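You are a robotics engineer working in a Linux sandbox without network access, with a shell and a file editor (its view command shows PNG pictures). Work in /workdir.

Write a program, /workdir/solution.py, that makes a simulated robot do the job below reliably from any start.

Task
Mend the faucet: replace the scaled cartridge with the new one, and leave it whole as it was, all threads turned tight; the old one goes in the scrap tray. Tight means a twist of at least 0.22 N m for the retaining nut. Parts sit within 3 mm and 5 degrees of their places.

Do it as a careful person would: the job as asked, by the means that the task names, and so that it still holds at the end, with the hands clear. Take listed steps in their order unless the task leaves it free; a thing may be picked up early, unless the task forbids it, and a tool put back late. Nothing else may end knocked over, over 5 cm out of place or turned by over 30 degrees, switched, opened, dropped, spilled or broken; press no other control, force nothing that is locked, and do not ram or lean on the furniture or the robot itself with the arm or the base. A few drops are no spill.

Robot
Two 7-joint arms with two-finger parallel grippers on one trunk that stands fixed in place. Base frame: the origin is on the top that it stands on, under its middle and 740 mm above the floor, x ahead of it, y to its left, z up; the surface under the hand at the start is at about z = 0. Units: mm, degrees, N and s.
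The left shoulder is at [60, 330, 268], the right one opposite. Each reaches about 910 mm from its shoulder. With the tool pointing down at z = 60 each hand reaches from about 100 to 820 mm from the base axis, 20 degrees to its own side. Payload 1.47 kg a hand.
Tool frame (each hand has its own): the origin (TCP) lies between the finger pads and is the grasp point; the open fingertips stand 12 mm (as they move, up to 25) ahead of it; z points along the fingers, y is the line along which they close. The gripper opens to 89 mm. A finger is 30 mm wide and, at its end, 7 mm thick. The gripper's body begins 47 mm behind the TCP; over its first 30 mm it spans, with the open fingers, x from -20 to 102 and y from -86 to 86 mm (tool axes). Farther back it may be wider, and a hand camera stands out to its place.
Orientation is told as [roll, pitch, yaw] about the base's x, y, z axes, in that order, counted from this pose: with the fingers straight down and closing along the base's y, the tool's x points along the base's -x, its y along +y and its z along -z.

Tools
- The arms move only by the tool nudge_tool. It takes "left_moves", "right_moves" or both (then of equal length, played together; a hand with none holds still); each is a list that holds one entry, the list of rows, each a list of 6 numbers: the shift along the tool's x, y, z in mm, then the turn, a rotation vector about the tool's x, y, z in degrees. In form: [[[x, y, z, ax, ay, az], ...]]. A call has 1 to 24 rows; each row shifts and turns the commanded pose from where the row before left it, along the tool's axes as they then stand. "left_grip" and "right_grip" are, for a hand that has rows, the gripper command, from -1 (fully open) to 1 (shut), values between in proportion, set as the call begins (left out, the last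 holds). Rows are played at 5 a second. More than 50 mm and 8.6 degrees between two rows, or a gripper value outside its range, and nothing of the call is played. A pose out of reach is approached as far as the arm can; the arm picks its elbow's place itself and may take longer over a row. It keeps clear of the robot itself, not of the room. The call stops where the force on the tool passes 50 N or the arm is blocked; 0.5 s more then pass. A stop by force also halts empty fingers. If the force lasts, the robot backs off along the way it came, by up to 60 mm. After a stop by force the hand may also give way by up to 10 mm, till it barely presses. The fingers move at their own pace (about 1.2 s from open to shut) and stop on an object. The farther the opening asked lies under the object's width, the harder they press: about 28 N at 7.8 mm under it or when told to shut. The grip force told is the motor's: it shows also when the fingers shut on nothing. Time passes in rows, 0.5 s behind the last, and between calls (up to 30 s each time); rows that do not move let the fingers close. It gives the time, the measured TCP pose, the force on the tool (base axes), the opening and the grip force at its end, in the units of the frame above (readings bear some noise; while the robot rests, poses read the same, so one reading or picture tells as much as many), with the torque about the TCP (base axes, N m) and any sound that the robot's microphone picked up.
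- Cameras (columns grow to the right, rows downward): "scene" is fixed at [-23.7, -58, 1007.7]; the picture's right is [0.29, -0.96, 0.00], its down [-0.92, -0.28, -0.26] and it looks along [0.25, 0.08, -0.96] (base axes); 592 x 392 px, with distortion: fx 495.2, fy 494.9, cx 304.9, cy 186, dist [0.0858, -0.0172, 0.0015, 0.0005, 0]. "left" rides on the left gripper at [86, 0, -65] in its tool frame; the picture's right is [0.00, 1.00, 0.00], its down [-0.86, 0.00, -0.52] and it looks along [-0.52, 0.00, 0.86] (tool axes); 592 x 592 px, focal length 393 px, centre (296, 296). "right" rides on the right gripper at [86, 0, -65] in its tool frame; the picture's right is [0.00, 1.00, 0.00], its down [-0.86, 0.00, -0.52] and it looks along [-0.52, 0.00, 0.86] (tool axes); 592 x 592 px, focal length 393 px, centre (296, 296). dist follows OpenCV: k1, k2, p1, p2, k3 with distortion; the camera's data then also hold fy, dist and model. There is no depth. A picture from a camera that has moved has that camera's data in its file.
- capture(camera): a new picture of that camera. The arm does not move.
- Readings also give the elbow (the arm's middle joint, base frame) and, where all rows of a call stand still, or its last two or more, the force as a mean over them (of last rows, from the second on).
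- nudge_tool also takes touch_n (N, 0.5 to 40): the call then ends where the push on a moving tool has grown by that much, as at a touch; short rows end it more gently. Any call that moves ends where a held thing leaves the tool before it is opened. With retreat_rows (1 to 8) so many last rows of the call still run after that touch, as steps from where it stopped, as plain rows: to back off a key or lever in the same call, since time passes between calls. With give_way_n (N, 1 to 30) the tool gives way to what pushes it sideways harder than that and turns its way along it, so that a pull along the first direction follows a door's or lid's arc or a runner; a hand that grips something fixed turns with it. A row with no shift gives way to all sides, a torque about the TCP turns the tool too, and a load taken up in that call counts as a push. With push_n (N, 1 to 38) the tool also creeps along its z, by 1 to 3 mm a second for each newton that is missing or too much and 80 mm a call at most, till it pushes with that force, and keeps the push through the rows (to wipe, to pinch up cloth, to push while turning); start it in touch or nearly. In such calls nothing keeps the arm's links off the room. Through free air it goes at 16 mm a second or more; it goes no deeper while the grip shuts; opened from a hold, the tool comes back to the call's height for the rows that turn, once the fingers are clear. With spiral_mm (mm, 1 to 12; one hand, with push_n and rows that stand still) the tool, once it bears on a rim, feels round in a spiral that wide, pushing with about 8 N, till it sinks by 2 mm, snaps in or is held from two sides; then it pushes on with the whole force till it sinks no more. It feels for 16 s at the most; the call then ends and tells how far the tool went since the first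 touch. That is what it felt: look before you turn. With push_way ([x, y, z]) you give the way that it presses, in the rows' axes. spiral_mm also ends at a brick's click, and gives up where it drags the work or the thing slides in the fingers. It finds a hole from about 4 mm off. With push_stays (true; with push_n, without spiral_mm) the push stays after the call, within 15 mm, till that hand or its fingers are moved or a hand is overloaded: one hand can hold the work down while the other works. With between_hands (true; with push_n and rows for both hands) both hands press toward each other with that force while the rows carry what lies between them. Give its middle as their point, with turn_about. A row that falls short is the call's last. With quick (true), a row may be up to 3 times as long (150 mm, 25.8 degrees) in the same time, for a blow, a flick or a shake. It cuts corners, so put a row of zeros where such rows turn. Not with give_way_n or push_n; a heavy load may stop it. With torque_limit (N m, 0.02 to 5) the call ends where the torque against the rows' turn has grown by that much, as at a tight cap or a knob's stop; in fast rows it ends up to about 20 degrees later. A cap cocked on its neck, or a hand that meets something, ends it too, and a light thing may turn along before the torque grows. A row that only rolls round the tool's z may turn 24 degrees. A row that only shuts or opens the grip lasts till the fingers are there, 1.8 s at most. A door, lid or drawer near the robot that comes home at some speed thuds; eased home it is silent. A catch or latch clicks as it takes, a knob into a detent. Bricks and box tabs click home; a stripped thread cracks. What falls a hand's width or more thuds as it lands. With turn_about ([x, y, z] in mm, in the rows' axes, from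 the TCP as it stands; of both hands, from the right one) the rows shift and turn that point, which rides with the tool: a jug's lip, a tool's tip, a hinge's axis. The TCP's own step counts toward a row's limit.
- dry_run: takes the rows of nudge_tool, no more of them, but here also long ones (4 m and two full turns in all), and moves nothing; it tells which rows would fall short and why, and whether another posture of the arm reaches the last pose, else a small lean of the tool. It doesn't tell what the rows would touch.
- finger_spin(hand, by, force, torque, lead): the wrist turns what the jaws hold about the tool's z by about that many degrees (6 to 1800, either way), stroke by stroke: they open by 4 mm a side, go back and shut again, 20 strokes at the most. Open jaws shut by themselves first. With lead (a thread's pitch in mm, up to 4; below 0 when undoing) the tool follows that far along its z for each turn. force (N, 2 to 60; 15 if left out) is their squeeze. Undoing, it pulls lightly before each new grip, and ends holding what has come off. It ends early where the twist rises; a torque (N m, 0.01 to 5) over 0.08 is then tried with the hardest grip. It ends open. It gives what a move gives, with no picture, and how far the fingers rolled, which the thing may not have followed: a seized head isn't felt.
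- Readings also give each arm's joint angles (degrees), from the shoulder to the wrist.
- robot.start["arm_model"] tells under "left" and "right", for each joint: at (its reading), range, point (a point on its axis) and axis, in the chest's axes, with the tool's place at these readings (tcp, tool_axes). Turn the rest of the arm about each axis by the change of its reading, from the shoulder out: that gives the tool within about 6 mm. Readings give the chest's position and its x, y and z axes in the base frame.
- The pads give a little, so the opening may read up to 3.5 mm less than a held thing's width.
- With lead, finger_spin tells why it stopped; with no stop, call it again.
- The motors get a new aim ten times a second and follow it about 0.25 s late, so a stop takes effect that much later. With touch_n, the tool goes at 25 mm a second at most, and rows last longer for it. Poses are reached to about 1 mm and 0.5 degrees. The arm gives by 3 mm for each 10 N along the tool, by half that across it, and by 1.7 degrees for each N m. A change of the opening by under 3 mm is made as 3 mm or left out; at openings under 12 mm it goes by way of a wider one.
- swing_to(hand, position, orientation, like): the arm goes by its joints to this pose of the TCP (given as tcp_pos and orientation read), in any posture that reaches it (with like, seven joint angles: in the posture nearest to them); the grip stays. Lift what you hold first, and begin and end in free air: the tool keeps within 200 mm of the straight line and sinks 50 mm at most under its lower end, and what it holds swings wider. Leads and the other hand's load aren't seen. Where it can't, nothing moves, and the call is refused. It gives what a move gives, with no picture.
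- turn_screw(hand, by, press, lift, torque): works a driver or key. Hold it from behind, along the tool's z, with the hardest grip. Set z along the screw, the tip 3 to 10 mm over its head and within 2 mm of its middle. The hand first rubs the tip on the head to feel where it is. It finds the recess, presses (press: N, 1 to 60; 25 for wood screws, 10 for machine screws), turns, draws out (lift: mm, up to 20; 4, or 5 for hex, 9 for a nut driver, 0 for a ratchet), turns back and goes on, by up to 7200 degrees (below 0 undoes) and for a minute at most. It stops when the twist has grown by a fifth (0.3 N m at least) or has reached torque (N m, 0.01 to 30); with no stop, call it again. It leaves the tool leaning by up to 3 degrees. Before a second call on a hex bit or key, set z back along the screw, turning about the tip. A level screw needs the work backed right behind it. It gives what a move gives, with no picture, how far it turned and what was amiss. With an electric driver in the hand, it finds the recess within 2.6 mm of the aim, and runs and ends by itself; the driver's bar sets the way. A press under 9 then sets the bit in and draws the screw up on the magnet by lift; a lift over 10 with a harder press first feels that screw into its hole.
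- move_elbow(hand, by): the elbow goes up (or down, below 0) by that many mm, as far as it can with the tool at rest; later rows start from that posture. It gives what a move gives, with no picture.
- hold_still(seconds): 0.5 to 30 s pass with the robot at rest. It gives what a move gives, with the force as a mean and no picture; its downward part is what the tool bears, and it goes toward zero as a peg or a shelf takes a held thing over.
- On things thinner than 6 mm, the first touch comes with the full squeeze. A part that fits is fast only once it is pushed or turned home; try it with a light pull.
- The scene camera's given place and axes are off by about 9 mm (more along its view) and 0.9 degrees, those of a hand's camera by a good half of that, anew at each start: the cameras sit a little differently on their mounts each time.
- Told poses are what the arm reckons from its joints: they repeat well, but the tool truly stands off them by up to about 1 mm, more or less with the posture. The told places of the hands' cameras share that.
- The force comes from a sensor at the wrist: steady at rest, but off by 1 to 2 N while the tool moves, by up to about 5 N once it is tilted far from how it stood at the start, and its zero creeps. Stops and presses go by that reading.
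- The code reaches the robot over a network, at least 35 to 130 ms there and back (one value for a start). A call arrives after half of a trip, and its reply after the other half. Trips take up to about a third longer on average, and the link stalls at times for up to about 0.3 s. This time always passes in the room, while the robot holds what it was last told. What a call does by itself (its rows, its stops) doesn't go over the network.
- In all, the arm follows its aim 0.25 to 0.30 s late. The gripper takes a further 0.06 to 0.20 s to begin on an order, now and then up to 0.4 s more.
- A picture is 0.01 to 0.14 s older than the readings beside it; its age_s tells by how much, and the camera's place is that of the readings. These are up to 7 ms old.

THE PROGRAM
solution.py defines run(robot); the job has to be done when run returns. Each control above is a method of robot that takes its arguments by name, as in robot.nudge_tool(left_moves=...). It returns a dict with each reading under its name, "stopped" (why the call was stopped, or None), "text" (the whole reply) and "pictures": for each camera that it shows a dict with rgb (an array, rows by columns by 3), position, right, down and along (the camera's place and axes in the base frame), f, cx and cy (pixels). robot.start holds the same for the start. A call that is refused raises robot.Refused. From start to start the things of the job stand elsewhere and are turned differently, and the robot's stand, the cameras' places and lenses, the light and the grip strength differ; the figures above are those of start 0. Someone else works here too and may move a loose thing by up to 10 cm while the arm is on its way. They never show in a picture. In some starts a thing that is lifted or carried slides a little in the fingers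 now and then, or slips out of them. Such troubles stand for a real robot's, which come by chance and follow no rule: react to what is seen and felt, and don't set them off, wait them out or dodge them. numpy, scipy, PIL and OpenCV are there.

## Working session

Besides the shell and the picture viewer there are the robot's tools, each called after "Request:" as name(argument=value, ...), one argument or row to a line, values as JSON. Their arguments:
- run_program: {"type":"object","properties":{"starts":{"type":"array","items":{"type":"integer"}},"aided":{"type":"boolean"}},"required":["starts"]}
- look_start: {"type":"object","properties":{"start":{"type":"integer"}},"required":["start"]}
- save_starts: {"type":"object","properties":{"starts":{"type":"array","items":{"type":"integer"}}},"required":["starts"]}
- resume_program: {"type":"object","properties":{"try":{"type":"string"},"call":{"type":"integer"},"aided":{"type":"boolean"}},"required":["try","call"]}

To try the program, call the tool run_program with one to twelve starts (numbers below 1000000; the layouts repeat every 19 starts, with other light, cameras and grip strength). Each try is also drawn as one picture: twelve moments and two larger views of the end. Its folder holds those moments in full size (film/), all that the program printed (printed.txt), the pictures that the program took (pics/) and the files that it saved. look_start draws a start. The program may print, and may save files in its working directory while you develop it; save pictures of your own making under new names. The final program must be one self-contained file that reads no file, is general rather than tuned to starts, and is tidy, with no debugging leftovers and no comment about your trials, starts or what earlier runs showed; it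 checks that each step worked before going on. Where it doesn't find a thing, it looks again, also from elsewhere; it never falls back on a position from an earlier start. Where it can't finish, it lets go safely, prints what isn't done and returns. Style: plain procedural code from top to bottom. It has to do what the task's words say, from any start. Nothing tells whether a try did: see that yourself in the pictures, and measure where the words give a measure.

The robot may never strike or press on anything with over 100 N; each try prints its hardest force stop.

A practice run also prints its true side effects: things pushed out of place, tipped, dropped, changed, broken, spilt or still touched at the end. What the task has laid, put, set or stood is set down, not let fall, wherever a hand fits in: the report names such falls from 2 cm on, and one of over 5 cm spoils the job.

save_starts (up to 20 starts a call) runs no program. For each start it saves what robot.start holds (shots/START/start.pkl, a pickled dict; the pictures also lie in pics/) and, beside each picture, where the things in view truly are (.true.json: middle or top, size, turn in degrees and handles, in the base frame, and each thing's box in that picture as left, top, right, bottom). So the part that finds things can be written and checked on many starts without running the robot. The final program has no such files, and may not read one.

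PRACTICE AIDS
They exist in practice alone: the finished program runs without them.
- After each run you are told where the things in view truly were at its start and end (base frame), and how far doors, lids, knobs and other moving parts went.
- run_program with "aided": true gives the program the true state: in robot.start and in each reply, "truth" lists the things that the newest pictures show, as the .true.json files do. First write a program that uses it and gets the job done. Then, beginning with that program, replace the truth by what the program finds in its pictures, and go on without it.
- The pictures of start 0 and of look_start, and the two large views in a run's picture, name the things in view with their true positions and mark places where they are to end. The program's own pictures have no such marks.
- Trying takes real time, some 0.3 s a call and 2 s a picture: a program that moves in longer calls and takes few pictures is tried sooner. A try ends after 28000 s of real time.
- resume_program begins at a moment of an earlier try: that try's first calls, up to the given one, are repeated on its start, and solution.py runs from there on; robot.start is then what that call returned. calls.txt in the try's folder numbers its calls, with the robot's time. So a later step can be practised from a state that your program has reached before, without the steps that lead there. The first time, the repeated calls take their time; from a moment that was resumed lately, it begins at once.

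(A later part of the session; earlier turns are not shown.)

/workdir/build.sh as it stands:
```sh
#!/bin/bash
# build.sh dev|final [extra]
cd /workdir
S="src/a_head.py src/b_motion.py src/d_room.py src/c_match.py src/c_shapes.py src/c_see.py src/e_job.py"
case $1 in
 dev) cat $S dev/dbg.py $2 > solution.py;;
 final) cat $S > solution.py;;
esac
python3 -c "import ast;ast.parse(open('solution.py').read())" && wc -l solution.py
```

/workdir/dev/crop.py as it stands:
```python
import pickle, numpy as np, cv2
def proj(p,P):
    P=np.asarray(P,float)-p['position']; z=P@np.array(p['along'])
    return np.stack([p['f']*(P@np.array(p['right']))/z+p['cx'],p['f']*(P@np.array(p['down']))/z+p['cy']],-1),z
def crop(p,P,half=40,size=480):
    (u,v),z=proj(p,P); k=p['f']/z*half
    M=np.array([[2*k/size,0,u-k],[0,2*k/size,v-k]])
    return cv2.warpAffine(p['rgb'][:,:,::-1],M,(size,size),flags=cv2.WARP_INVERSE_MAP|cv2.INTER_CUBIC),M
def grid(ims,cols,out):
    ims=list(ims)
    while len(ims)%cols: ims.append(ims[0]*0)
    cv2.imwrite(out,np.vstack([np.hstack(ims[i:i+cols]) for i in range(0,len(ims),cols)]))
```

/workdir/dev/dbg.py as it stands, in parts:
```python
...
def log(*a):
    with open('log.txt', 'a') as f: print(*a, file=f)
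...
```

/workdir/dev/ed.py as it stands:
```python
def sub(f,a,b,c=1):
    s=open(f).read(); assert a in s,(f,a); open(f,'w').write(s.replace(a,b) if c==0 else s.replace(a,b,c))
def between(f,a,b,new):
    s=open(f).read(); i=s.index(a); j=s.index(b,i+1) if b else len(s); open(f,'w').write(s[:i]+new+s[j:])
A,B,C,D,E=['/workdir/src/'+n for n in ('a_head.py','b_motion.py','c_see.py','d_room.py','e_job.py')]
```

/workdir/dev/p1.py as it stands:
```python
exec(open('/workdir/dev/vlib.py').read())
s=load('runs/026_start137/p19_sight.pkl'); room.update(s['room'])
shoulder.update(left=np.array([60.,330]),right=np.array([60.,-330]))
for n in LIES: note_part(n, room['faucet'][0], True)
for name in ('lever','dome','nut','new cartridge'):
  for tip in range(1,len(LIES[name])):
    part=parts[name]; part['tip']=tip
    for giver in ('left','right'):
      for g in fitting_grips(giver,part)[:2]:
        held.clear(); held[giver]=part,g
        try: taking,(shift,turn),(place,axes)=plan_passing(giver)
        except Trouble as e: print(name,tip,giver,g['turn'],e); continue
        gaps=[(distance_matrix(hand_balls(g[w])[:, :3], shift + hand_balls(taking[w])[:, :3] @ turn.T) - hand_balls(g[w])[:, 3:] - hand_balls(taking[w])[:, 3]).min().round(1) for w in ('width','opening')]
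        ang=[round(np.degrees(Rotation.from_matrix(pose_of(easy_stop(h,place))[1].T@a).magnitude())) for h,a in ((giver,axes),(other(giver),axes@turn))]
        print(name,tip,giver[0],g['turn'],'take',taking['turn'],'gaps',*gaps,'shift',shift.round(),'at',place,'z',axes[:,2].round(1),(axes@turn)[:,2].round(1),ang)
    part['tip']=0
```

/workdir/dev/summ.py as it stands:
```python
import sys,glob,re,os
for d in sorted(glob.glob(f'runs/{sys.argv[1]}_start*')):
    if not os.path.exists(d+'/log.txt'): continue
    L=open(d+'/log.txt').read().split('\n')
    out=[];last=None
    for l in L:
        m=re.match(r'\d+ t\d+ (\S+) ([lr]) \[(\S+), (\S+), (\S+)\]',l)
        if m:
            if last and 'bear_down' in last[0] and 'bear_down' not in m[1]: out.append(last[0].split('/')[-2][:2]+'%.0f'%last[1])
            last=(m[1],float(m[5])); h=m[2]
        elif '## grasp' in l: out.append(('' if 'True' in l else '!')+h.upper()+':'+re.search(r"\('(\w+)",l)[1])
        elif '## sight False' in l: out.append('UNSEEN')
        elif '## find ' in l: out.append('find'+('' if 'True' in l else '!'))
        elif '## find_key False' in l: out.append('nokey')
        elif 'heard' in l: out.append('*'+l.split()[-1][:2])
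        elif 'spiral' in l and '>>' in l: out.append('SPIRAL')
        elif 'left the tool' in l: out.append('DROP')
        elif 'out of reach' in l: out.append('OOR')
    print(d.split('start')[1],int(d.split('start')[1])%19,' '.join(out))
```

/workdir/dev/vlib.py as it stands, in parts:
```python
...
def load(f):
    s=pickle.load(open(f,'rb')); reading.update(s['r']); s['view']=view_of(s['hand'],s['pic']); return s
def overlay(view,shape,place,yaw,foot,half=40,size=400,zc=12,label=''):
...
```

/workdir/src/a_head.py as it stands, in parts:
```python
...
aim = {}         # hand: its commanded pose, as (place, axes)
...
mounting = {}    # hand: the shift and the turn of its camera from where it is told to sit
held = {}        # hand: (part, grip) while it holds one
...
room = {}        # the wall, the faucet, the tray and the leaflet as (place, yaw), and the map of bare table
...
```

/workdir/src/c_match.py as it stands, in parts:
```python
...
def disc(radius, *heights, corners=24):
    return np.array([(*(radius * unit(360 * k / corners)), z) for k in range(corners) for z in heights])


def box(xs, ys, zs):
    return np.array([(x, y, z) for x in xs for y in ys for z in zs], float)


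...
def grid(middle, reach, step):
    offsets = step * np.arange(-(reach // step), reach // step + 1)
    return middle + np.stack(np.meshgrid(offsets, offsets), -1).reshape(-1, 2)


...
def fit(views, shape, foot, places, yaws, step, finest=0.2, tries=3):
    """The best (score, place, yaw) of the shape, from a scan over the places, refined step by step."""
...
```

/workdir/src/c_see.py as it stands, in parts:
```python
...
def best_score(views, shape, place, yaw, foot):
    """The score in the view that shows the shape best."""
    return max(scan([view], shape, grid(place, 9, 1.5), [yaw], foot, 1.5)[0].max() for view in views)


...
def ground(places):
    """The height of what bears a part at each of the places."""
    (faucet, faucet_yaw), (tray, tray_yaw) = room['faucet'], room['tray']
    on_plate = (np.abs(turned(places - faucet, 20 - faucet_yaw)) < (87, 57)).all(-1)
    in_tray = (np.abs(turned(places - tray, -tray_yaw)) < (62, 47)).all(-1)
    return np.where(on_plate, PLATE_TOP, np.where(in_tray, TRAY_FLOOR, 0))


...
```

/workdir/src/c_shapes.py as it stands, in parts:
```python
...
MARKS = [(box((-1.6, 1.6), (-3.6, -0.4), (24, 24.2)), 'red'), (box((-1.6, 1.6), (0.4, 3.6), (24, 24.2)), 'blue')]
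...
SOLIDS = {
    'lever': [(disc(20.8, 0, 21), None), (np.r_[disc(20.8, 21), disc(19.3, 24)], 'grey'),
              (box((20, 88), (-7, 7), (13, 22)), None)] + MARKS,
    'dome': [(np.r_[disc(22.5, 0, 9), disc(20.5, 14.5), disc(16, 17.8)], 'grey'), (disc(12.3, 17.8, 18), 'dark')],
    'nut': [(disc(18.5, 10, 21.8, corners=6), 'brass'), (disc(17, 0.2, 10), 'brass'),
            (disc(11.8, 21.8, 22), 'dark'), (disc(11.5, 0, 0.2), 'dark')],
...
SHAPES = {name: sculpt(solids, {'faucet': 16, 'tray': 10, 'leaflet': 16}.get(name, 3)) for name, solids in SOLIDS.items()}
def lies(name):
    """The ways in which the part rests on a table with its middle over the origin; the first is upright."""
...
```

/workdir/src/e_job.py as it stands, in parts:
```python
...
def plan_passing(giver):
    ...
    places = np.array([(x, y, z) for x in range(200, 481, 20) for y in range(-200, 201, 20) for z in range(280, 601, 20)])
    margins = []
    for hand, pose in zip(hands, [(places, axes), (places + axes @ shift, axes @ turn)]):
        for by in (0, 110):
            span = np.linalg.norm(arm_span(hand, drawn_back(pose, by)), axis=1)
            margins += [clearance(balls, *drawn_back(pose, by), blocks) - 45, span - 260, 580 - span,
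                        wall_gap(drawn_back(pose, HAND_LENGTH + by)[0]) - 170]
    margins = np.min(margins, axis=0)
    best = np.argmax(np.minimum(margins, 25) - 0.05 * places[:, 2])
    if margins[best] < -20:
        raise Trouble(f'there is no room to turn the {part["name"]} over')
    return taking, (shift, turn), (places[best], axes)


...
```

```bash
cd /workdir; sed -i "s/^shoulder.update.*/&; note_wall()/" dev/p1.py; python3 dev/p1.py | cut -c1-130 | head -8; cat > /tmp/a.py <<'E'
exec(open('/workdir/dev/vlib.py').read())
cases=[c for c in pickle.load(open('/workdir/dev/lieset.pkl','rb')) if c[1] in ('lever','dome') and c[2]['tilt']>5]
ims=[]
for ps,name,T in cases:
    for f in ps[:2]:
        s=pickle.load(open(f,'rb')); mounting.update(s['mounting']); s=load(f)
        ims.append(overlay(s['view'],SHAPES['screw'],np.array(T['centre'][:2]),0,0,half=62 if name=='lever' else 36,size=200,label=f"{f[5:8]}_{f[14:21]} t{T['tilt']}"))
ims+=[ims[0]*0]*(-len(ims)%6)
cv2.imwrite('/tmp/v.png',np.vstack([np.hstack(ims[i:i+6]) for i in range(0,len(ims),6)]))
E
python3 /tmp/a.py
```

```text
lever 1 l 0 take 0 gaps 24.1 24.6 shift [-52.   0.  29.] at [ 320 -200  280] z [ 0. -1.  0.] [-0.  1. -0.] [42, 42]
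lever 1 l 180 take 180 gaps 24.1 24.6 shift [52. -0. 29.] at [ 300 -200  280] z [ 0. -1.  0.] [-0.  1. -0.] [42, 42]
lever 1 r 0 take 0 gaps 24.1 24.6 shift [-52.   0.  29.] at [320 200 280] z [0. 1. 0.] [-0. -1. -0.] [42, 42]
lever 1 r 180 take 180 gaps 24.1 24.6 shift [52. -0. 29.] at [300 200 280] z [0. 1. 0.] [-0. -1. -0.] [42, 42]
lever 2 l 0 take 0 gaps 11.9 7.9 shift [-57.  10.   7.] at [440 200 320] z [ 0.6 -0.7 -0.4] [ 0.6  0.7 -0.4] [34, 41]
lever 2 l 180 take 0 gaps 11.9 7.9 shift [ 57. -10.   7.] at [ 400 -200  340] z [ 0.6 -0.7 -0.4] [ 0.4  0.7 -0.6] [132, 40]
lever 2 r 0 take 180 gaps 11.9 7.9 shift [-57.  10.   7.] at [320 140 280] z [ 0.6  0.7 -0.5] [ 0.4 -0.7 -0.6] [131, 27]
lever 2 r 180 take 180 gaps 11.9 7.9 shift [ 57. -10.   7.] at [400 180 280] z [ 0.5  0.7 -0.5] [ 0.6 -0.7 -0.4] [34, 26]
```

View /tmp/v.png

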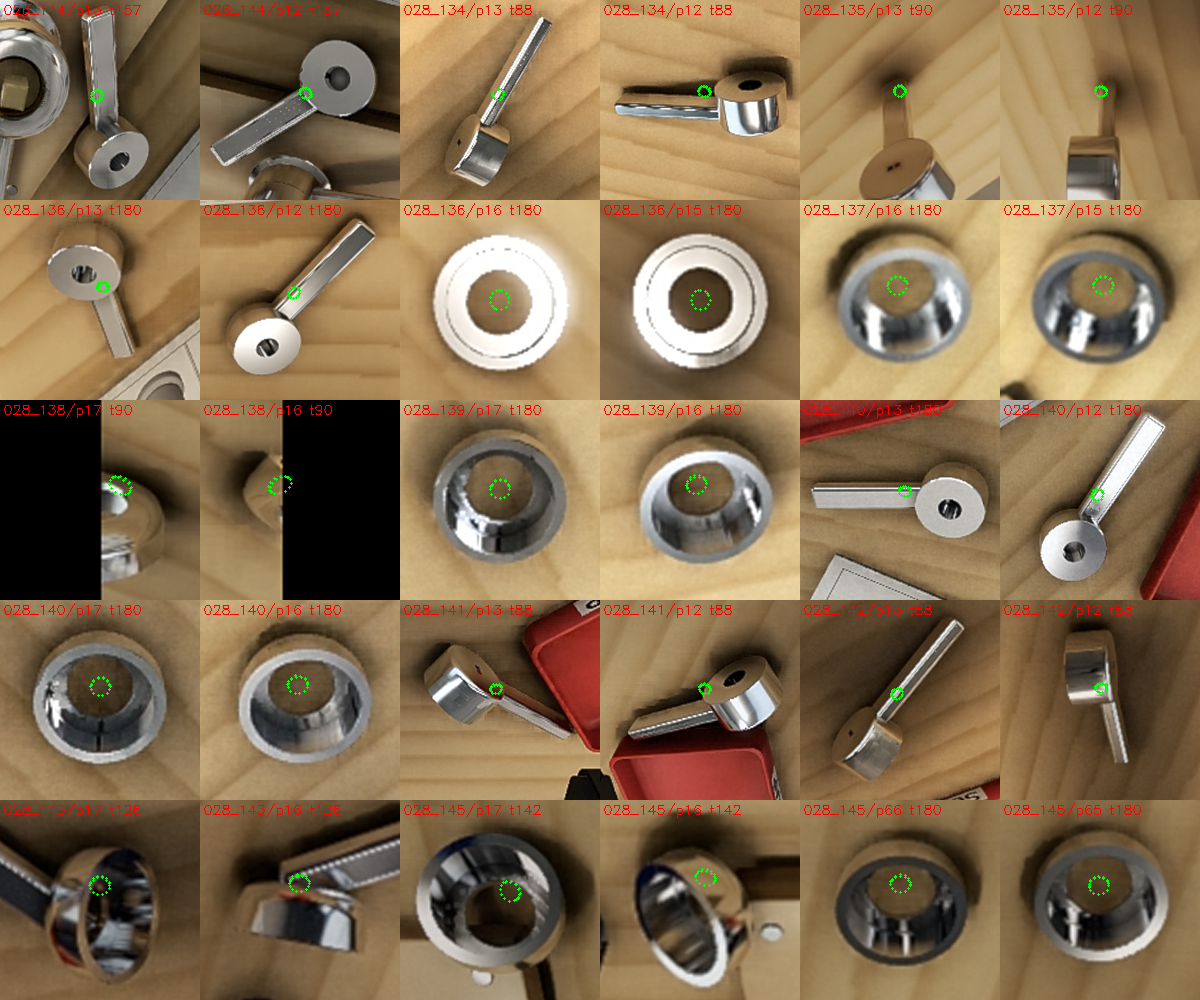

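```bash
cd /workdir; cat > dev/v13.py <<'E'
exec(open('/workdir/dev/vlib.py').read())
def true_tips(name,T):
    t=T['tilt']
    if t<10: return [0]
    if name=='lever': return [1] if t>150 else [2,3] if T['centre'][2]<35 else []
    if name=='dome': return [1] if t>170 else []
    if name=='nut': return [1] if t>170 else [2]
    return [1]
def evaluate(name,variants):
    cases=[c for c in pickle.load(open('/workdir/dev/lieset.pkl','rb')) if c[1]==name and true_tips(name,c[2])]
    LL=[]
    for v in variants: SOLIDS[name]=v; LL.append(lies(name))
    for ps,_,T in cases:
        V=[]
        for f in ps:
            s=pickle.load(open(f,'rb')); mounting.update(s['mounting']); V.append(load(f)['view'])
        room.update(s['room']); c=np.array(T['centre'][:2]); P=grid(c,50,5); ft=ground(P); tt=true_tips(name,T); out=[]
        for L in LL:
            F=[max((fit(V,l['shape'],z,P[ft==z],l['yaws'],5,finest=0.6,tries=2)+(z,) for z in np.unique(ft)),key=lambda r:r[0]) for l in L]
            i=max(tt,key=lambda i:F[i][0]); o=max(F[j][0] for j in range(len(F)) if j!=i)
            out.append('%.2f %+.2f b%.2f'%(F[i][0],F[i][0]-o,best_score(V,L[i]['shape'],*F[i][1:])))
        print(ps[0][5:8],ps[0][14:21],len(V),'t%3d'%T['tilt'],' | '.join(out))
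E
cat > /tmp/a.py <<'E'
exec(open('/workdir/dev/v13.py').read())
L0=SOLIDS['lever']; hub,cap,handle=L0[:3]
sock=(disc(6.3,-0.2,0),None)
evaluate('lever',[L0,L0+[sock],L0+[(sock[0],'dark')],[hub,(cap[0],None),handle]+MARKS+[sock],[hub,(cap[0],None),(handle[0],'grey')]+MARKS+[sock]])
D0=SOLIDS['dome']
evaluate('dome',[D0,D0+[(disc(19,-0.2,0),None)],[(D0[0][0],None),D0[1],(disc(19,-0.2,0),None)],[(D0[0][0],None),D0[1],(disc(19,-0.2,0),'grey')]])
E
python3 /tmp/a.py
```

```text
026 144/p13 3 t157 0.33 +0.09 b0.49 | 0.31 +0.08 b0.46 | 0.30 +0.06 b0.45 | 0.31 +0.09 b0.46 | 0.33 +0.08 b0.44
028 134/p13 3 t 88 0.21 -0.11 b0.37 | 0.22 -0.07 b0.43 | 0.24 +0.08 b0.43 | 0.29 +0.00 b0.42 | 0.29 +0.02 b0.45
028 136/p13 3 t180 0.54 +0.38 b0.53 | 0.53 +0.38 b0.51 | 0.49 +0.36 b0.53 | 0.53 +0.44 b0.51 | 0.60 +0.37 b0.59
028 137/p12 2 t  0 0.36 -0.12 b0.42 | 0.36 -0.07 b0.44 | 0.36 +0.16 b0.44 | 0.26 -0.16 b0.36 | 0.36 -0.15 b0.44
028 138/p13 3 t  0 0.56 +0.13 b0.58 | 0.56 +0.18 b0.58 | 0.56 +0.37 b0.58 | 0.51 +0.12 b0.54 | 0.55 +0.13 b0.59
028 139/p13 3 t  0 0.54 +0.22 b0.63 | 0.54 +0.25 b0.62 | 0.54 +0.36 b0.62 | 0.47 +0.19 b0.57 | 0.54 +0.18 b0.63
028 140/p13 3 t180 0.62 +0.44 b0.68 | 0.61 +0.42 b0.68 | 0.56 +0.37 b0.63 | 0.61 +0.44 b0.68 | 0.67 +0.44 b0.72
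028 141/p13 3 t 88 0.43 +0.05 b0.62 | 0.45 +0.10 b0.65 | 0.49 +0.21 b0.70 | 0.49 +0.15 b0.63 | 0.45 +0.21 b0.53
028 142/p13 3 t 88 0.23 -0.09 b0.33 | 0.24 -0.06 b0.46 | 0.26 +0.04 b0.51 | 0.32 +0.02 b0.47 | 0.34 +0.08 b0.42
028 143/p13 3 t  0 0.66 +0.25 b0.69 | 0.66 +0.29 b0.71 | 0.66 +0.38 b0.71 | 0.63 +0.25 b0.69 | 0.67 +0.30 b0.72
028 144/p13 3 t  0 0.60 +0.17 b0.63 | 0.61 +0.23 b0.61 | 0.61 +0.33 b0.61 | 0.55 +0.17 b0.56 | 0.60 +0.17 b0.60
028 145/p13 3 t  0 0.56 +0.17 b0.68 | 0.56 +0.20 b0.71 | 0.56 +0.34 b0.71 | 0.50 +0.14 b0.67 | 0.56 +0.15 b0.69
028 145/p74 3 t  0 0.51 +0.14 b0.48 | 0.51 +0.18 b0.48 | 0.51 +0.32 b0.48 | 0.44 +0.12 b0.41 | 0.50 +0.16 b0.48
028 134/p22 3 t  0 0.67 +0.30 b0.70 | 0.67 +0.23 b0.70 | 0.63 +0.23 b0.67 | 0.63 +0.21 b0.67
028 136/p16 2 t180 0.39 +0.01 b0.47 | 0.39 +0.02 b0.44 | 0.38 +0.10 b0.43 | 0.39 +0.11 b0.44
028 137/p16 3 t180 0.40 +0.25 b0.45 | 0.49 +0.34 b0.52 | 0.47 +0.34 b0.53 | 0.45 +0.32 b0.56
028 139/p17 3 t180 0.35 +0.13 b0.42 | 0.45 +0.22 b0.51 | 0.46 +0.20 b0.49 | 0.42 +0.16 b0.51
028 140/p17 3 t180 0.38 +0.11 b0.41 | 0.51 +0.24 b0.52 | 0.52 +0.26 b0.54 | 0.49 +0.23 b0.56
028 144/p17 3 t  0 0.72 +0.25 b0.71 | 0.73 +0.26 b0.73 | 0.71 +0.23 b0.71 | 0.71 +0.19 b0.71
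028 145/p66 3 t180 0.38 +0.17 b0.48 | 0.47 +0.26 b0.53 | 0.45 +0.20 b0.50 | 0.44 +0.18 b0.52
028 145/p70 3 t  0 0.59 +0.25 b0.67 | 0.58 +0.19 b0.67 | 0.57 +0.18 b0.64 | 0.57 +0.15 b0.64
```

```bash
cd /workdir; cat > /tmp/e.py <<'E'
exec(open('/workdir/dev/ed.py').read())
SH='/workdir/src/c_shapes.py'
sub(SH,"(box((20, 88), (-7, 7), (13, 22)), None)] + MARKS,","(box((20, 88), (-7, 7), (13, 22)), None), (disc(6.3, -0.2, 0), 'dark')] + MARKS,")
sub(SH,"'grey'), (disc(12.3, 17.8, 18), 'dark')],","'grey'),\n             (disc(12.3, 17.8, 18), 'dark'), (disc(19, -0.2, 0), None)],")
sub(E,"np.minimum(margins, 25) - 0.05 * places[:, 2])","np.minimum(margins, 25) - 0.05 * (places[:, 2] + np.abs(places[:, 1])))")
E
python3 /tmp/e.py; cat > dev/slip.py <<'E'

# practice only: opens the jaws on the way, now and then
_play = play
_rng = []
_count = [0]
def play(hand, poses, opening=None, **options):
    st = [x.name for x in traceback.extract_stack()]
    if hand in held and not options and st[-2] == 'go' and st[-3] in ('travel', 'lift') and len(poses) > 1 and _count[0] < SLIPS:
        if not _rng: _rng.append(np.random.default_rng(int(abs(mounting['left']).sum() * 1e6)))
        rng = _rng[0]
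        if rng.random() < (CHANCE if st[-3] == 'travel' else CHANCE / 4) and held[hand][0]['name'] in WHICH and 'pass_over' not in st:
            _count[0] += 1
            k = int(rng.integers(len(poses)))
            if k and not _play(hand, poses[:k]): return False
            log('   ## TUMBLE', held[hand][0]['name'], st[-5:-2], aim[hand][0].round())
            _play(hand, poses[k:k + 2], held[hand][1]['width'] + 14)
    return _play(hand, poses, opening, **options)
E
cat > /tmp/extra.py <<'E'
SLIPS, CHANCE, WHICH = 3, 0.3, ('lever', 'dome', 'nut', 'old cartridge', 'new cartridge')
E
cat dev/slip.py >> /tmp/extra.py; ./build.sh dev /tmp/extra.py; python3 dev/p1.py | cut -c1-130 | awk 'NR%4==1'; sed -i "s/        elif 'left the tool' in l: out.append('DROP')/        elif 'left the tool' in l and 'press_top' not in last[0] and 'retire' not in last[0]: out.append('DROP')\n        elif 'TUMBLE' in l: out.append('TUMBLE')\n        elif 'leant on' in l: out.append('LEANT')/" dev/summ.py
```

```text
1570 solution.py
lever 1 l 0 take 0 gaps 24.1 24.6 shift [-52.   0.  29.] at [360   0 360] z [ 0. -1.  0.] [-0.  1. -0.] [42, 42]
lever 2 l 0 take 0 gaps 11.9 7.9 shift [-57.  10.   7.] at [440   0 400] z [ 0.6 -0.7 -0.4] [ 0.6  0.7 -0.4] [34, 41]
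lever 3 l 0 take 180 gaps 11.9 7.9 shift [-57. -10.   7.] at [400   0 340] z [ 0.6 -0.7 -0.5] [ 0.4  0.7 -0.6] [131, 27]
dome 1 l 0 take 280 gaps 8.9 23.4 shift [ 0.  0. 37.] at [360   0 360] z [ 0.1 -1.  -0. ] [-0.1  1.   0. ] [49, 63]
nut 1 l 0 take 300 gaps 9.3 24.3 shift [ 0. -0. 52.] at [360   0 380] z [ 0.1 -1.  -0. ] [-0.1  1.   0. ] [53, 66]
nut 2 l 0 take 300 gaps 3.1 5.1 shift [42.  0. 13.] at [460   0 360] z [ 0.7 -0.7 -0.4] [ 0.4  0.7 -0.6] [45, 86]
new cartridge 1 l 0 take 135 gaps 6.8 9.6 shift [46.  0. 12.] at [380   0 300] z [ 0.4 -0.7 -0.6] [ 0.4  0.7 -0.6] [41, 9]
```

Request:
run_program(
  starts=[151,154,159,160,161,162,163,164,165,166,167,168],
  aided=true,
)

```text
start 151: the program crashed; ended at 0 s after 0 calls; force stops 0; side effects: none; picture: runs/031_start151/film.png
truly, at the start (base frame, mm): cartridge middle [85.0, 23.0, 37.0], turned -175.0 degrees; dome cover middle [253.0, 0.0, 97.0], turned -70.0 degrees; faucet lever middle [264.0, -32.0, 119.0], turned -70.0 degrees; faucet scrap top [267.0, -197.0, 4.0], turned -106.0 degrees; leaflet middle [537.0, -70.0, 133.0], turned -99.0 degrees; scrap tray middle [267.0, -197.0, 13.0], turned -106.0 degrees
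truly, at the end (base frame, mm): cartridge middle [85.0, 23.0, 37.0], turned -175.0 degrees; dome cover middle [253.0, 0.0, 97.0], turned -70.0 degrees; faucet lever middle [264.0, -32.0, 119.0], turned -70.0 degrees; faucet scrap top [267.0, -197.0, 4.0], turned -106.0 degrees; leaflet middle [537.0, -70.0, 133.0], turned -99.0 degrees; scrap tray middle [267.0, -197.0, 13.0], turned -106.0 degrees
Traceback (most recent call last):
  File "solution.py", line 1552, in run
    _run(_Spy(r))
    ~~~~^^^^^^^^^
  File "solution.py", line 1493, in run
    views = survey()
  File "solution.py", line 1517, in w
    t = time.process_time(); r = g(*a, **k)
                                 ~^^^^^^^^^
  File "solution.py", line 821, in survey
    views += overview(spread)
             ~~~~~~~~^^^^^^^^
  File "solution.py", line 747, in overview
    retire(other(hand))
    ~~~~~~^^^^^^^^^^^^^
  File "solution.py", line 456, in retire
    go(hand, [shifted(hand, max(0, 400 - aim[hand][0][2]) * UP)])
    ~~^^^^^^^^^^^^^^^^^^^^^^^^^^^^^^^^^^^^^^^^^^^^^^^^^^^^^^^^^^^
  File "solution.py", line 237, in go
    if play(hand, path(hand, stops, step), **options):
       ~~~~^^^^^^^^^^^^^^^^^^^^^^^^^^^^^^^^^^^^^^^^^^
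  File "solution.py", line 1570, in play
    return _play(hand, poses, opening, **options)
  File "solution.py", line 208, in play
    if wall_gap(reading[hand + '_elbow']) < 235:
       ~~~~~~~~^^^^^^^^^^^^^^^^^^^^^^^^^^
  File "solution.py", line 145, in wall_gap
    return (foot - place[..., :2]) @ unit(back)
                   ~~~~~^^^^^^^^^
TypeError: list indices must be integers or slices, not tuple

start 154: the program crashed; ended at 0 s after 0 calls; force stops 0; side effects: none; picture: runs/031_start154/film.png
truly, at the start (base frame, mm): cartridge middle [202.0, 329.0, 37.0], turned 22.0 degrees; dome cover middle [285.0, 210.0, 97.0], turned -115.0 degrees; faucet lever middle [271.0, 180.0, 119.0], turned -115.0 degrees; leaflet middle [499.0, 65.0, 133.0], turned -144.0 degrees
truly, at the end (base frame, mm): cartridge middle [202.0, 329.0, 37.0], turned 22.0 degrees; dome cover middle [285.0, 210.0, 97.0], turned -115.0 degrees; faucet lever middle [271.0, 180.0, 119.0], turned -115.0 degrees; leaflet middle [499.0, 65.0, 133.0], turned -144.0 degrees
Traceback (most recent call last):
  File "solution.py", line 1552, in run
    _run(_Spy(r))
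    ~~~~^^^^^^^^^
  File "solution.py", line 1493, in run
    views = survey()
  File "solution.py", line 1517, in w
    t = time.process_time(); r = g(*a, **k)
                                 ~^^^^^^^^^
  File "solution.py", line 821, in survey
    views += overview(spread)
             ~~~~~~~~^^^^^^^^
  File "solution.py", line 747, in overview
    retire(other(hand))
    ~~~~~~^^^^^^^^^^^^^
  File "solution.py", line 456, in retire
    go(hand, [shifted(hand, max(0, 400 - aim[hand][0][2]) * UP)])
    ~~^^^^^^^^^^^^^^^^^^^^^^^^^^^^^^^^^^^^^^^^^^^^^^^^^^^^^^^^^^^
  File "solution.py", line 237, in go
    if play(hand, path(hand, stops, step), **options):
       ~~~~^^^^^^^^^^^^^^^^^^^^^^^^^^^^^^^^^^^^^^^^^^
  File "solution.py", line 1570, in play
    return _play(hand, poses, opening, **options)
  File "solution.py", line 208, in play
    if wall_gap(reading[hand + '_elbow']) < 235:
       ~~~~~~~~^^^^^^^^^^^^^^^^^^^^^^^^^^
  File "solution.py", line 145, in wall_gap
    return (foot - place[..., :2]) @ unit(back)
                   ~~~~~^^^^^^^^^
TypeError: list indices must be integers or slices, not tuple

start 159: the program crashed; ended at 0 s after 0 calls; force stops 0; side effects: none; picture: runs/031_start159/film.png
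truly, at the start (base frame, mm): cartridge middle [96.0, -53.0, 37.0], turned 73.0 degrees; dome cover middle [214.0, -139.0, 97.0], turned -25.0 degrees; faucet lever middle [245.0, -153.0, 119.0], turned -25.0 degrees; faucet scrap top [377.0, -358.0, 4.0], turned -30.0 degrees; leaflet middle [443.0, -47.0, 133.0], turned -61.0 degrees; scrap tray middle [377.0, -358.0, 13.0], turned -30.0 degrees
truly, at the end (base frame, mm): cartridge middle [96.0, -53.0, 37.0], turned 73.0 degrees; dome cover middle [214.0, -139.0, 97.0], turned -25.0 degrees; faucet lever middle [245.0, -153.0, 119.0], turned -25.0 degrees; faucet scrap top [377.0, -358.0, 4.0], turned -30.0 degrees; leaflet middle [443.0, -47.0, 133.0], turned -61.0 degrees; scrap tray middle [377.0, -358.0, 13.0], turned -30.0 degrees
Traceback (most recent call last):
  File "solution.py", line 1552, in run
    _run(_Spy(r))
    ~~~~^^^^^^^^^
  File "solution.py", line 1493, in run
    views = survey()
  File "solution.py", line 1517, in w
    t = time.process_time(); r = g(*a, **k)
                                 ~^^^^^^^^^
  File "solution.py", line 821, in survey
    views += overview(spread)
             ~~~~~~~~^^^^^^^^
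  File "solution.py", line 747, in overview
    retire(other(hand))
    ~~~~~~^^^^^^^^^^^^^
  File "solution.py", line 456, in retire
    go(hand, [shifted(hand, max(0, 400 - aim[hand][0][2]) * UP)])
    ~~^^^^^^^^^^^^^^^^^^^^^^^^^^^^^^^^^^^^^^^^^^^^^^^^^^^^^^^^^^^
  File "solution.py", line 237, in go
    if play(hand, path(hand, stops, step), **options):
       ~~~~^^^^^^^^^^^^^^^^^^^^^^^^^^^^^^^^^^^^^^^^^^
  File "solution.py", line 1570, in play
    return _play(hand, poses, opening, **options)
  File "solution.py", line 208, in play
    if wall_gap(reading[hand + '_elbow']) < 235:
       ~~~~~~~~^^^^^^^^^^^^^^^^^^^^^^^^^^
  File "solution.py", line 145, in wall_gap
    return (foot - place[..., :2]) @ unit(back)
                   ~~~~~^^^^^^^^^
TypeError: list indices must be integers or slices, not tuple

start 160: the program crashed; ended at 0 s after 0 calls; force stops 0; side effects: none; picture: runs/031_start160/film.png
truly, at the start (base frame, mm): cartridge middle [42.0, 103.0, 37.0], turned 54.0 degrees; dome cover middle [214.0, -139.0, 97.0], turned -25.0 degrees; faucet lever middle [245.0, -153.0, 119.0], turned -25.0 degrees; faucet scrap top [353.0, -282.0, 4.0], turned -10.0 degrees; leaflet middle [363.0, 20.0, 133.0], turned -42.0 degrees; scrap tray middle [353.0, -282.0, 13.0], turned -10.0 degrees
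truly, at the end (base frame, mm): cartridge middle [42.0, 103.0, 37.0], turned 54.0 degrees; dome cover middle [214.0, -139.0, 97.0], turned -25.0 degrees; faucet lever middle [245.0, -153.0, 119.0], turned -25.0 degrees; faucet scrap top [353.0, -282.0, 4.0], turned -10.0 degrees; leaflet middle [363.0, 20.0, 133.0], turned -42.0 degrees; scrap tray middle [353.0, -282.0, 13.0], turned -10.0 degrees
Traceback (most recent call last):
  File "solution.py", line 1552, in run
    _run(_Spy(r))
    ~~~~^^^^^^^^^
  File "solution.py", line 1493, in run
    views = survey()
  File "solution.py", line 1517, in w
    t = time.process_time(); r = g(*a, **k)
                                 ~^^^^^^^^^
  File "solution.py", line 821, in survey
    views += overview(spread)
             ~~~~~~~~^^^^^^^^
  File "solution.py", line 747, in overview
    retire(other(hand))
    ~~~~~~^^^^^^^^^^^^^
  File "solution.py", line 456, in retire
    go(hand, [shifted(hand, max(0, 400 - aim[hand][0][2]) * UP)])
    ~~^^^^^^^^^^^^^^^^^^^^^^^^^^^^^^^^^^^^^^^^^^^^^^^^^^^^^^^^^^^
  File "solution.py", line 237, in go
    if play(hand, path(hand, stops, step), **options):
       ~~~~^^^^^^^^^^^^^^^^^^^^^^^^^^^^^^^^^^^^^^^^^^
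  File "solution.py", line 1570, in play
    return _play(hand, poses, opening, **options)
  File "solution.py", line 208, in play
    if wall_gap(reading[hand + '_elbow']) < 235:
       ~~~~~~~~^^^^^^^^^^^^^^^^^^^^^^^^^^
  File "solution.py", line 145, in wall_gap
    return (foot - place[..., :2]) @ unit(back)
                   ~~~~~^^^^^^^^^
TypeError: list indices must be integers or slices, not tuple

start 161: the program crashed; ended at 0 s after 0 calls; force stops 0; side effects: none; picture: runs/031_start161/film.png
truly, at the start (base frame, mm): dome cover middle [285.0, -210.0, 97.0], turned -25.0 degrees; faucet lever middle [315.0, -224.0, 119.0], turned -25.0 degrees; faucet scrap top [387.0, -368.0, 4.0], turned -51.0 degrees; leaflet middle [540.0, -91.0, 133.0], turned -48.0 degrees; scrap tray middle [387.0, -368.0, 13.0], turned -51.0 degrees
truly, at the end (base frame, mm): dome cover middle [285.0, -210.0, 97.0], turned -25.0 degrees; faucet lever middle [315.0, -224.0, 119.0], turned -25.0 degrees; faucet scrap top [387.0, -368.0, 4.0], turned -51.0 degrees; leaflet middle [540.0, -91.0, 133.0], turned -48.0 degrees; scrap tray middle [387.0, -368.0, 13.0], turned -51.0 degrees
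Traceback (most recent call last):
  File "solution.py", line 1552, in run
    _run(_Spy(r))
    ~~~~^^^^^^^^^
  File "solution.py", line 1493, in run
    views = survey()
  File "solution.py", line 1517, in w
    t = time.process_time(); r = g(*a, **k)
                                 ~^^^^^^^^^
  File "solution.py", line 821, in survey
    views += overview(spread)
             ~~~~~~~~^^^^^^^^
  File "solution.py", line 747, in overview
    retire(other(hand))
    ~~~~~~^^^^^^^^^^^^^
  File "solution.py", line 456, in retire
    go(hand, [shifted(hand, max(0, 400 - aim[hand][0][2]) * UP)])
    ~~^^^^^^^^^^^^^^^^^^^^^^^^^^^^^^^^^^^^^^^^^^^^^^^^^^^^^^^^^^^
  File "solution.py", line 237, in go
    if play(hand, path(hand, stops, step), **options):
       ~~~~^^^^^^^^^^^^^^^^^^^^^^^^^^^^^^^^^^^^^^^^^^
  File "solution.py", line 1570, in play
    return _play(hand, poses, opening, **options)
  File "solution.py", line 208, in play
    if wall_gap(reading[hand + '_elbow']) < 235:
       ~~~~~~~~^^^^^^^^^^^^^^^^^^^^^^^^^^
  File "solution.py", line 145, in wall_gap
    return (foot - place[..., :2]) @ unit(back)
                   ~~~~~^^^^^^^^^
TypeError: list indices must be integers or slices, not tuple

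start 162: the program crashed; ended at 0 s after 0 calls; force stops 0; side effects: none; picture: runs/031_start162/film.png
truly, at the start (base frame, mm): cartridge middle [235.0, -342.0, 37.0], turned -104.0 degrees; dome cover middle [285.0, -210.0, 97.0], turned -25.0 degrees; faucet lever middle [315.0, -224.0, 119.0], turned -25.0 degrees; faucet scrap top [425.0, -464.0, 4.0], turned -58.0 degrees; leaflet middle [454.0, -28.0, 133.0], turned -37.0 degrees; scrap tray middle [425.0, -464.0, 13.0], turned -58.0 degrees
truly, at the end (base frame, mm): cartridge middle [235.0, -342.0, 37.0], turned -104.0 degrees; dome cover middle [285.0, -210.0, 97.0], turned -25.0 degrees; faucet lever middle [315.0, -224.0, 119.0], turned -25.0 degrees; faucet scrap top [425.0, -464.0, 4.0], turned -58.0 degrees; leaflet middle [454.0, -28.0, 133.0], turned -37.0 degrees; scrap tray middle [425.0, -464.0, 13.0], turned -58.0 degrees
Traceback (most recent call last):
  File "solution.py", line 1552, in run
    _run(_Spy(r))
    ~~~~^^^^^^^^^
  File "solution.py", line 1493, in run
    views = survey()
  File "solution.py", line 1517, in w
    t = time.process_time(); r = g(*a, **k)
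                                 ~^^^^^^^^^
  File "solution.py", line 821, in survey
    views += overview(spread)
             ~~~~~~~~^^^^^^^^
  File "solution.py", line 747, in overview
    retire(other(hand))
    ~~~~~~^^^^^^^^^^^^^
  File "solution.py", line 456, in retire
    go(hand, [shifted(hand, max(0, 400 - aim[hand][0][2]) * UP)])
    ~~^^^^^^^^^^^^^^^^^^^^^^^^^^^^^^^^^^^^^^^^^^^^^^^^^^^^^^^^^^^
  File "solution.py", line 237, in go
    if play(hand, path(hand, stops, step), **options):
       ~~~~^^^^^^^^^^^^^^^^^^^^^^^^^^^^^^^^^^^^^^^^^^
  File "solution.py", line 1570, in play
    return _play(hand, poses, opening, **options)
  File "solution.py", line 208, in play
    if wall_gap(reading[hand + '_elbow']) < 235:
       ~~~~~~~~^^^^^^^^^^^^^^^^^^^^^^^^^^
  File "solution.py", line 145, in wall_gap
    return (foot - place[..., :2]) @ unit(back)
                   ~~~~~^^^^^^^^^
TypeError: list indices must be integers or slices, not tuple

start 163: the program crashed; ended at 0 s after 0 calls; force stops 0; side effects: none; picture: runs/031_start163/film.png
truly, at the start (base frame, mm): cartridge middle [79.0, 70.0, 37.0], turned 79.0 degrees; dome cover middle [214.0, -139.0, 97.0], turned -25.0 degrees; faucet lever middle [245.0, -153.0, 119.0], turned -25.0 degrees; faucet scrap top [397.0, -349.0, 4.0], turned -18.0 degrees; leaflet middle [367.0, 31.0, 133.0], turned -44.0 degrees; scrap tray middle [397.0, -349.0, 13.0], turned -18.0 degrees
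truly, at the end (base frame, mm): cartridge middle [79.0, 70.0, 37.0], turned 79.0 degrees; dome cover middle [214.0, -139.0, 97.0], turned -25.0 degrees; faucet lever middle [245.0, -153.0, 119.0], turned -25.0 degrees; faucet scrap top [397.0, -349.0, 4.0], turned -18.0 degrees; leaflet middle [367.0, 31.0, 133.0], turned -44.0 degrees; scrap tray middle [397.0, -349.0, 13.0], turned -18.0 degrees
Traceback (most recent call last):
  File "solution.py", line 1552, in run
    _run(_Spy(r))
    ~~~~^^^^^^^^^
  File "solution.py", line 1493, in run
    views = survey()
  File "solution.py", line 1517, in w
    t = time.process_time(); r = g(*a, **k)
                                 ~^^^^^^^^^
  File "solution.py", line 821, in survey
    views += overview(spread)
             ~~~~~~~~^^^^^^^^
  File "solution.py", line 747, in overview
    retire(other(hand))
    ~~~~~~^^^^^^^^^^^^^
  File "solution.py", line 456, in retire
    go(hand, [shifted(hand, max(0, 400 - aim[hand][0][2]) * UP)])
    ~~^^^^^^^^^^^^^^^^^^^^^^^^^^^^^^^^^^^^^^^^^^^^^^^^^^^^^^^^^^^
  File "solution.py", line 237, in go
    if play(hand, path(hand, stops, step), **options):
       ~~~~^^^^^^^^^^^^^^^^^^^^^^^^^^^^^^^^^^^^^^^^^^
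  File "solution.py", line 1570, in play
    return _play(hand, poses, opening, **options)
  File "solution.py", line 208, in play
    if wall_gap(reading[hand + '_elbow']) < 235:
       ~~~~~~~~^^^^^^^^^^^^^^^^^^^^^^^^^^
  File "solution.py", line 145, in wall_gap
    return (foot - place[..., :2]) @ unit(back)
                   ~~~~~^^^^^^^^^
TypeError: list indices must be integers or slices, not tuple

start 164: the program crashed; ended at 0 s after 0 calls; force stops 0; side effects: none; picture: runs/031_start164/film.png
truly, at the start (base frame, mm): cartridge middle [234.0, 259.0, 37.0], turned 58.0 degrees; dome cover middle [203.0, 100.0, 97.0], turned -70.0 degrees; faucet lever middle [214.0, 69.0, 119.0], turned -70.0 degrees; faucet scrap top [222.0, -186.0, 4.0], turned -121.0 degrees; leaflet middle [552.0, 48.0, 133.0], turned -86.0 degrees; scrap tray middle [222.0, -186.0, 13.0], turned -121.0 degrees
truly, at the end (base frame, mm): cartridge middle [234.0, 259.0, 37.0], turned 58.0 degrees; dome cover middle [203.0, 100.0, 97.0], turned -70.0 degrees; faucet lever middle [214.0, 69.0, 119.0], turned -70.0 degrees; faucet scrap top [222.0, -186.0, 4.0], turned -121.0 degrees; leaflet middle [552.0, 48.0, 133.0], turned -86.0 degrees; scrap tray middle [222.0, -186.0, 13.0], turned -121.0 degrees
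Traceback (most recent call last):
  File "solution.py", line 1552, in run
    _run(_Spy(r))
    ~~~~^^^^^^^^^
  File "solution.py", line 1493, in run
    views = survey()
  File "solution.py", line 1517, in w
    t = time.process_time(); r = g(*a, **k)
                                 ~^^^^^^^^^
  File "solution.py", line 821, in survey
    views += overview(spread)
             ~~~~~~~~^^^^^^^^
  File "solution.py", line 747, in overview
    retire(other(hand))
    ~~~~~~^^^^^^^^^^^^^
  File "solution.py", line 456, in retire
    go(hand, [shifted(hand, max(0, 400 - aim[hand][0][2]) * UP)])
    ~~^^^^^^^^^^^^^^^^^^^^^^^^^^^^^^^^^^^^^^^^^^^^^^^^^^^^^^^^^^^
  File "solution.py", line 237, in go
    if play(hand, path(hand, stops, step), **options):
       ~~~~^^^^^^^^^^^^^^^^^^^^^^^^^^^^^^^^^^^^^^^^^^
  File "solution.py", line 1570, in play
    return _play(hand, poses, opening, **options)
  File "solution.py", line 208, in play
    if wall_gap(reading[hand + '_elbow']) < 235:
       ~~~~~~~~^^^^^^^^^^^^^^^^^^^^^^^^^^
  File "solution.py", line 145, in wall_gap
    return (foot - place[..., :2]) @ unit(back)
                   ~~~~~^^^^^^^^^
TypeError: list indices must be integers or slices, not tuple

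start 165: the program crashed; ended at 0 s after 0 calls; force stops 0; side effects: none; picture: runs/031_start165/film.png
truly, at the start (base frame, mm): cartridge middle [186.0, 151.0, 37.0], turned -98.0 degrees; dome cover middle [253.0, -50.0, 97.0], turned -70.0 degrees; faucet lever middle [264.0, -82.0, 119.0], turned -70.0 degrees; faucet scrap top [290.0, -281.0, 4.0], turned -76.0 degrees; leaflet middle [544.0, -121.0, 133.0], turned -75.0 degrees; scrap tray middle [290.0, -281.0, 13.0], turned -76.0 degrees
truly, at the end (base frame, mm): cartridge middle [186.0, 151.0, 37.0], turned -98.0 degrees; dome cover middle [253.0, -50.0, 97.0], turned -70.0 degrees; faucet lever middle [264.0, -82.0, 119.0], turned -70.0 degrees; faucet scrap top [290.0, -281.0, 4.0], turned -76.0 degrees; leaflet middle [544.0, -121.0, 133.0], turned -75.0 degrees; scrap tray middle [290.0, -281.0, 13.0], turned -76.0 degrees
Traceback (most recent call last):
  File "solution.py", line 1552, in run
    _run(_Spy(r))
    ~~~~^^^^^^^^^
  File "solution.py", line 1493, in run
    views = survey()
  File "solution.py", line 1517, in w
    t = time.process_time(); r = g(*a, **k)
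                                 ~^^^^^^^^^
  File "solution.py", line 821, in survey
    views += overview(spread)
             ~~~~~~~~^^^^^^^^
  File "solution.py", line 747, in overview
    retire(other(hand))
    ~~~~~~^^^^^^^^^^^^^
  File "solution.py", line 456, in retire
    go(hand, [shifted(hand, max(0, 400 - aim[hand][0][2]) * UP)])
    ~~^^^^^^^^^^^^^^^^^^^^^^^^^^^^^^^^^^^^^^^^^^^^^^^^^^^^^^^^^^^
  File "solution.py", line 237, in go
    if play(hand, path(hand, stops, step), **options):
       ~~~~^^^^^^^^^^^^^^^^^^^^^^^^^^^^^^^^^^^^^^^^^^
  File "solution.py", line 1570, in play
    return _play(hand, poses, opening, **options)
  File "solution.py", line 208, in play
    if wall_gap(reading[hand + '_elbow']) < 235:
       ~~~~~~~~^^^^^^^^^^^^^^^^^^^^^^^^^^
  File "solution.py", line 145, in wall_gap
    return (foot - place[..., :2]) @ unit(back)
                   ~~~~~^^^^^^^^^
TypeError: list indices must be integers or slices, not tuple

start 166: the program crashed; ended at 0 s after 0 calls; force stops 0; side effects: none; picture: runs/031_start166/film.png
truly, at the start (base frame, mm): cartridge middle [134.0, -95.0, 37.0], turned 156.0 degrees; dome cover middle [285.0, -210.0, 97.0], turned -25.0 degrees; faucet lever middle [315.0, -224.0, 119.0], turned -25.0 degrees; faucet scrap top [466.0, -390.0, 4.0], turned -68.0 degrees; leaflet middle [423.0, -35.0, 133.0], turned -38.0 degrees; scrap tray middle [466.0, -390.0, 13.0], turned -68.0 degrees
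truly, at the end (base frame, mm): cartridge middle [134.0, -95.0, 37.0], turned 156.0 degrees; dome cover middle [285.0, -210.0, 97.0], turned -25.0 degrees; faucet lever middle [315.0, -224.0, 119.0], turned -25.0 degrees; faucet scrap top [466.0, -390.0, 4.0], turned -68.0 degrees; leaflet middle [423.0, -35.0, 133.0], turned -38.0 degrees; scrap tray middle [466.0, -390.0, 13.0], turned -68.0 degrees
Traceback (most recent call last):
  File "solution.py", line 1552, in run
    _run(_Spy(r))
    ~~~~^^^^^^^^^
  File "solution.py", line 1493, in run
    views = survey()
  File "solution.py", line 1517, in w
    t = time.process_time(); r = g(*a, **k)
                                 ~^^^^^^^^^
  File "solution.py", line 821, in survey
    views += overview(spread)
             ~~~~~~~~^^^^^^^^
  File "solution.py", line 747, in overview
    retire(other(hand))
    ~~~~~~^^^^^^^^^^^^^
  File "solution.py", line 456, in retire
    go(hand, [shifted(hand, max(0, 400 - aim[hand][0][2]) * UP)])
    ~~^^^^^^^^^^^^^^^^^^^^^^^^^^^^^^^^^^^^^^^^^^^^^^^^^^^^^^^^^^^
  File "solution.py", line 237, in go
    if play(hand, path(hand, stops, step), **options):
       ~~~~^^^^^^^^^^^^^^^^^^^^^^^^^^^^^^^^^^^^^^^^^^
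  File "solution.py", line 1570, in play
    return _play(hand, poses, opening, **options)
  File "solution.py", line 208, in play
    if wall_gap(reading[hand + '_elbow']) < 235:
       ~~~~~~~~^^^^^^^^^^^^^^^^^^^^^^^^^^
  File "solution.py", line 145, in wall_gap
    return (foot - place[..., :2]) @ unit(back)
                   ~~~~~^^^^^^^^^
TypeError: list indices must be integers or slices, not tuple

start 167: the program crashed; ended at 0 s after 0 calls; force stops 0; side effects: none; picture: runs/031_start167/film.png
truly, at the start (base frame, mm): cartridge middle [95.0, 72.0, 37.0], turned -107.0 degrees; dome cover middle [214.0, -139.0, 97.0], turned -25.0 degrees; faucet lever middle [245.0, -153.0, 119.0], turned -25.0 degrees; faucet scrap top [333.0, -399.0, 4.0], turned -58.0 degrees; leaflet middle [379.0, 9.0, 133.0], turned -45.0 degrees; scrap tray middle [333.0, -399.0, 13.0], turned -58.0 degrees
truly, at the end (base frame, mm): cartridge middle [95.0, 72.0, 37.0], turned -107.0 degrees; dome cover middle [214.0, -139.0, 97.0], turned -25.0 degrees; faucet lever middle [245.0, -153.0, 119.0], turned -25.0 degrees; faucet scrap top [333.0, -399.0, 4.0], turned -58.0 degrees; leaflet middle [379.0, 9.0, 133.0], turned -45.0 degrees; scrap tray middle [333.0, -399.0, 13.0], turned -58.0 degrees
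Traceback (most recent call last):
  File "solution.py", line 1552, in run
    _run(_Spy(r))
    ~~~~^^^^^^^^^
  File "solution.py", line 1493, in run
    views = survey()
  File "solution.py", line 1517, in w
    t = time.process_time(); r = g(*a, **k)
                                 ~^^^^^^^^^
  File "solution.py", line 821, in survey
    views += overview(spread)
             ~~~~~~~~^^^^^^^^
  File "solution.py", line 747, in overview
    retire(other(hand))
    ~~~~~~^^^^^^^^^^^^^
  File "solution.py", line 456, in retire
    go(hand, [shifted(hand, max(0, 400 - aim[hand][0][2]) * UP)])
    ~~^^^^^^^^^^^^^^^^^^^^^^^^^^^^^^^^^^^^^^^^^^^^^^^^^^^^^^^^^^^
  File "solution.py", line 237, in go
    if play(hand, path(hand, stops, step), **options):
       ~~~~^^^^^^^^^^^^^^^^^^^^^^^^^^^^^^^^^^^^^^^^^^
  File "solution.py", line 1570, in play
    return _play(hand, poses, opening, **options)
  File "solution.py", line 208, in play
    if wall_gap(reading[hand + '_elbow']) < 235:
       ~~~~~~~~^^^^^^^^^^^^^^^^^^^^^^^^^^
  File "solution.py", line 145, in wall_gap
    return (foot - place[..., :2]) @ unit(back)
                   ~~~~~^^^^^^^^^
TypeError: list indices must be integers or slices, not tuple

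start 168: the program crashed; ended at 0 s after 0 calls; force stops 0; side effects: none; picture: runs/031_start168/film.png
truly, at the start (base frame, mm): cartridge middle [256.0, 271.0, 37.0], turned -66.0 degrees; dome cover middle [253.0, 0.0, 97.0], turned -70.0 degrees; faucet lever middle [264.0, -31.0, 119.0], turned -70.0 degrees; faucet scrap top [261.0, -284.0, 4.0], turned -77.0 degrees; leaflet middle [577.0, 42.0, 133.0], turned -78.0 degrees; scrap tray middle [261.0, -284.0, 13.0], turned -77.0 degrees
truly, at the end (base frame, mm): cartridge middle [256.0, 271.0, 37.0], turned -66.0 degrees; dome cover middle [253.0, 0.0, 97.0], turned -70.0 degrees; faucet lever middle [264.0, -31.0, 119.0], turned -70.0 degrees; faucet scrap top [261.0, -284.0, 4.0], turned -77.0 degrees; leaflet middle [577.0, 42.0, 133.0], turned -78.0 degrees; scrap tray middle [261.0, -284.0, 13.0], turned -77.0 degrees
Traceback (most recent call last):
  File "solution.py", line 1552, in run
    _run(_Spy(r))
    ~~~~^^^^^^^^^
  File "solution.py", line 1493, in run
    views = survey()
  File "solution.py", line 1517, in w
    t = time.process_time(); r = g(*a, **k)
                                 ~^^^^^^^^^
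  File "solution.py", line 821, in survey
    views += overview(spread)
             ~~~~~~~~^^^^^^^^
  File "solution.py", line 747, in overview
    retire(other(hand))
    ~~~~~~^^^^^^^^^^^^^
  File "solution.py", line 456, in retire
    go(hand, [shifted(hand, max(0, 400 - aim[hand][0][2]) * UP)])
    ~~^^^^^^^^^^^^^^^^^^^^^^^^^^^^^^^^^^^^^^^^^^^^^^^^^^^^^^^^^^^
  File "solution.py", line 237, in go
    if play(hand, path(hand, stops, step), **options):
       ~~~~^^^^^^^^^^^^^^^^^^^^^^^^^^^^^^^^^^^^^^^^^^
  File "solution.py", line 1570, in play
    return _play(hand, poses, opening, **options)
  File "solution.py", line 208, in play
    if wall_gap(reading[hand + '_elbow']) < 235:
       ~~~~~~~~^^^^^^^^^^^^^^^^^^^^^^^^^^
  File "solution.py", line 145, in wall_gap
    return (foot - place[..., :2]) @ unit(back)
                   ~~~~~^^^^^^^^^
TypeError: list indices must be integers or slices, not tuple
```

```bash
cd /workdir; sed -i 's/(foot - place\[..., :2\]) @ unit(back)/(foot - np.asarray(place)[..., :2]) @ unit(back)/' src/b_motion.py; ./build.sh dev /tmp/extra.py; rm -rf runs/031_*
```

```text
1570 solution.py
```

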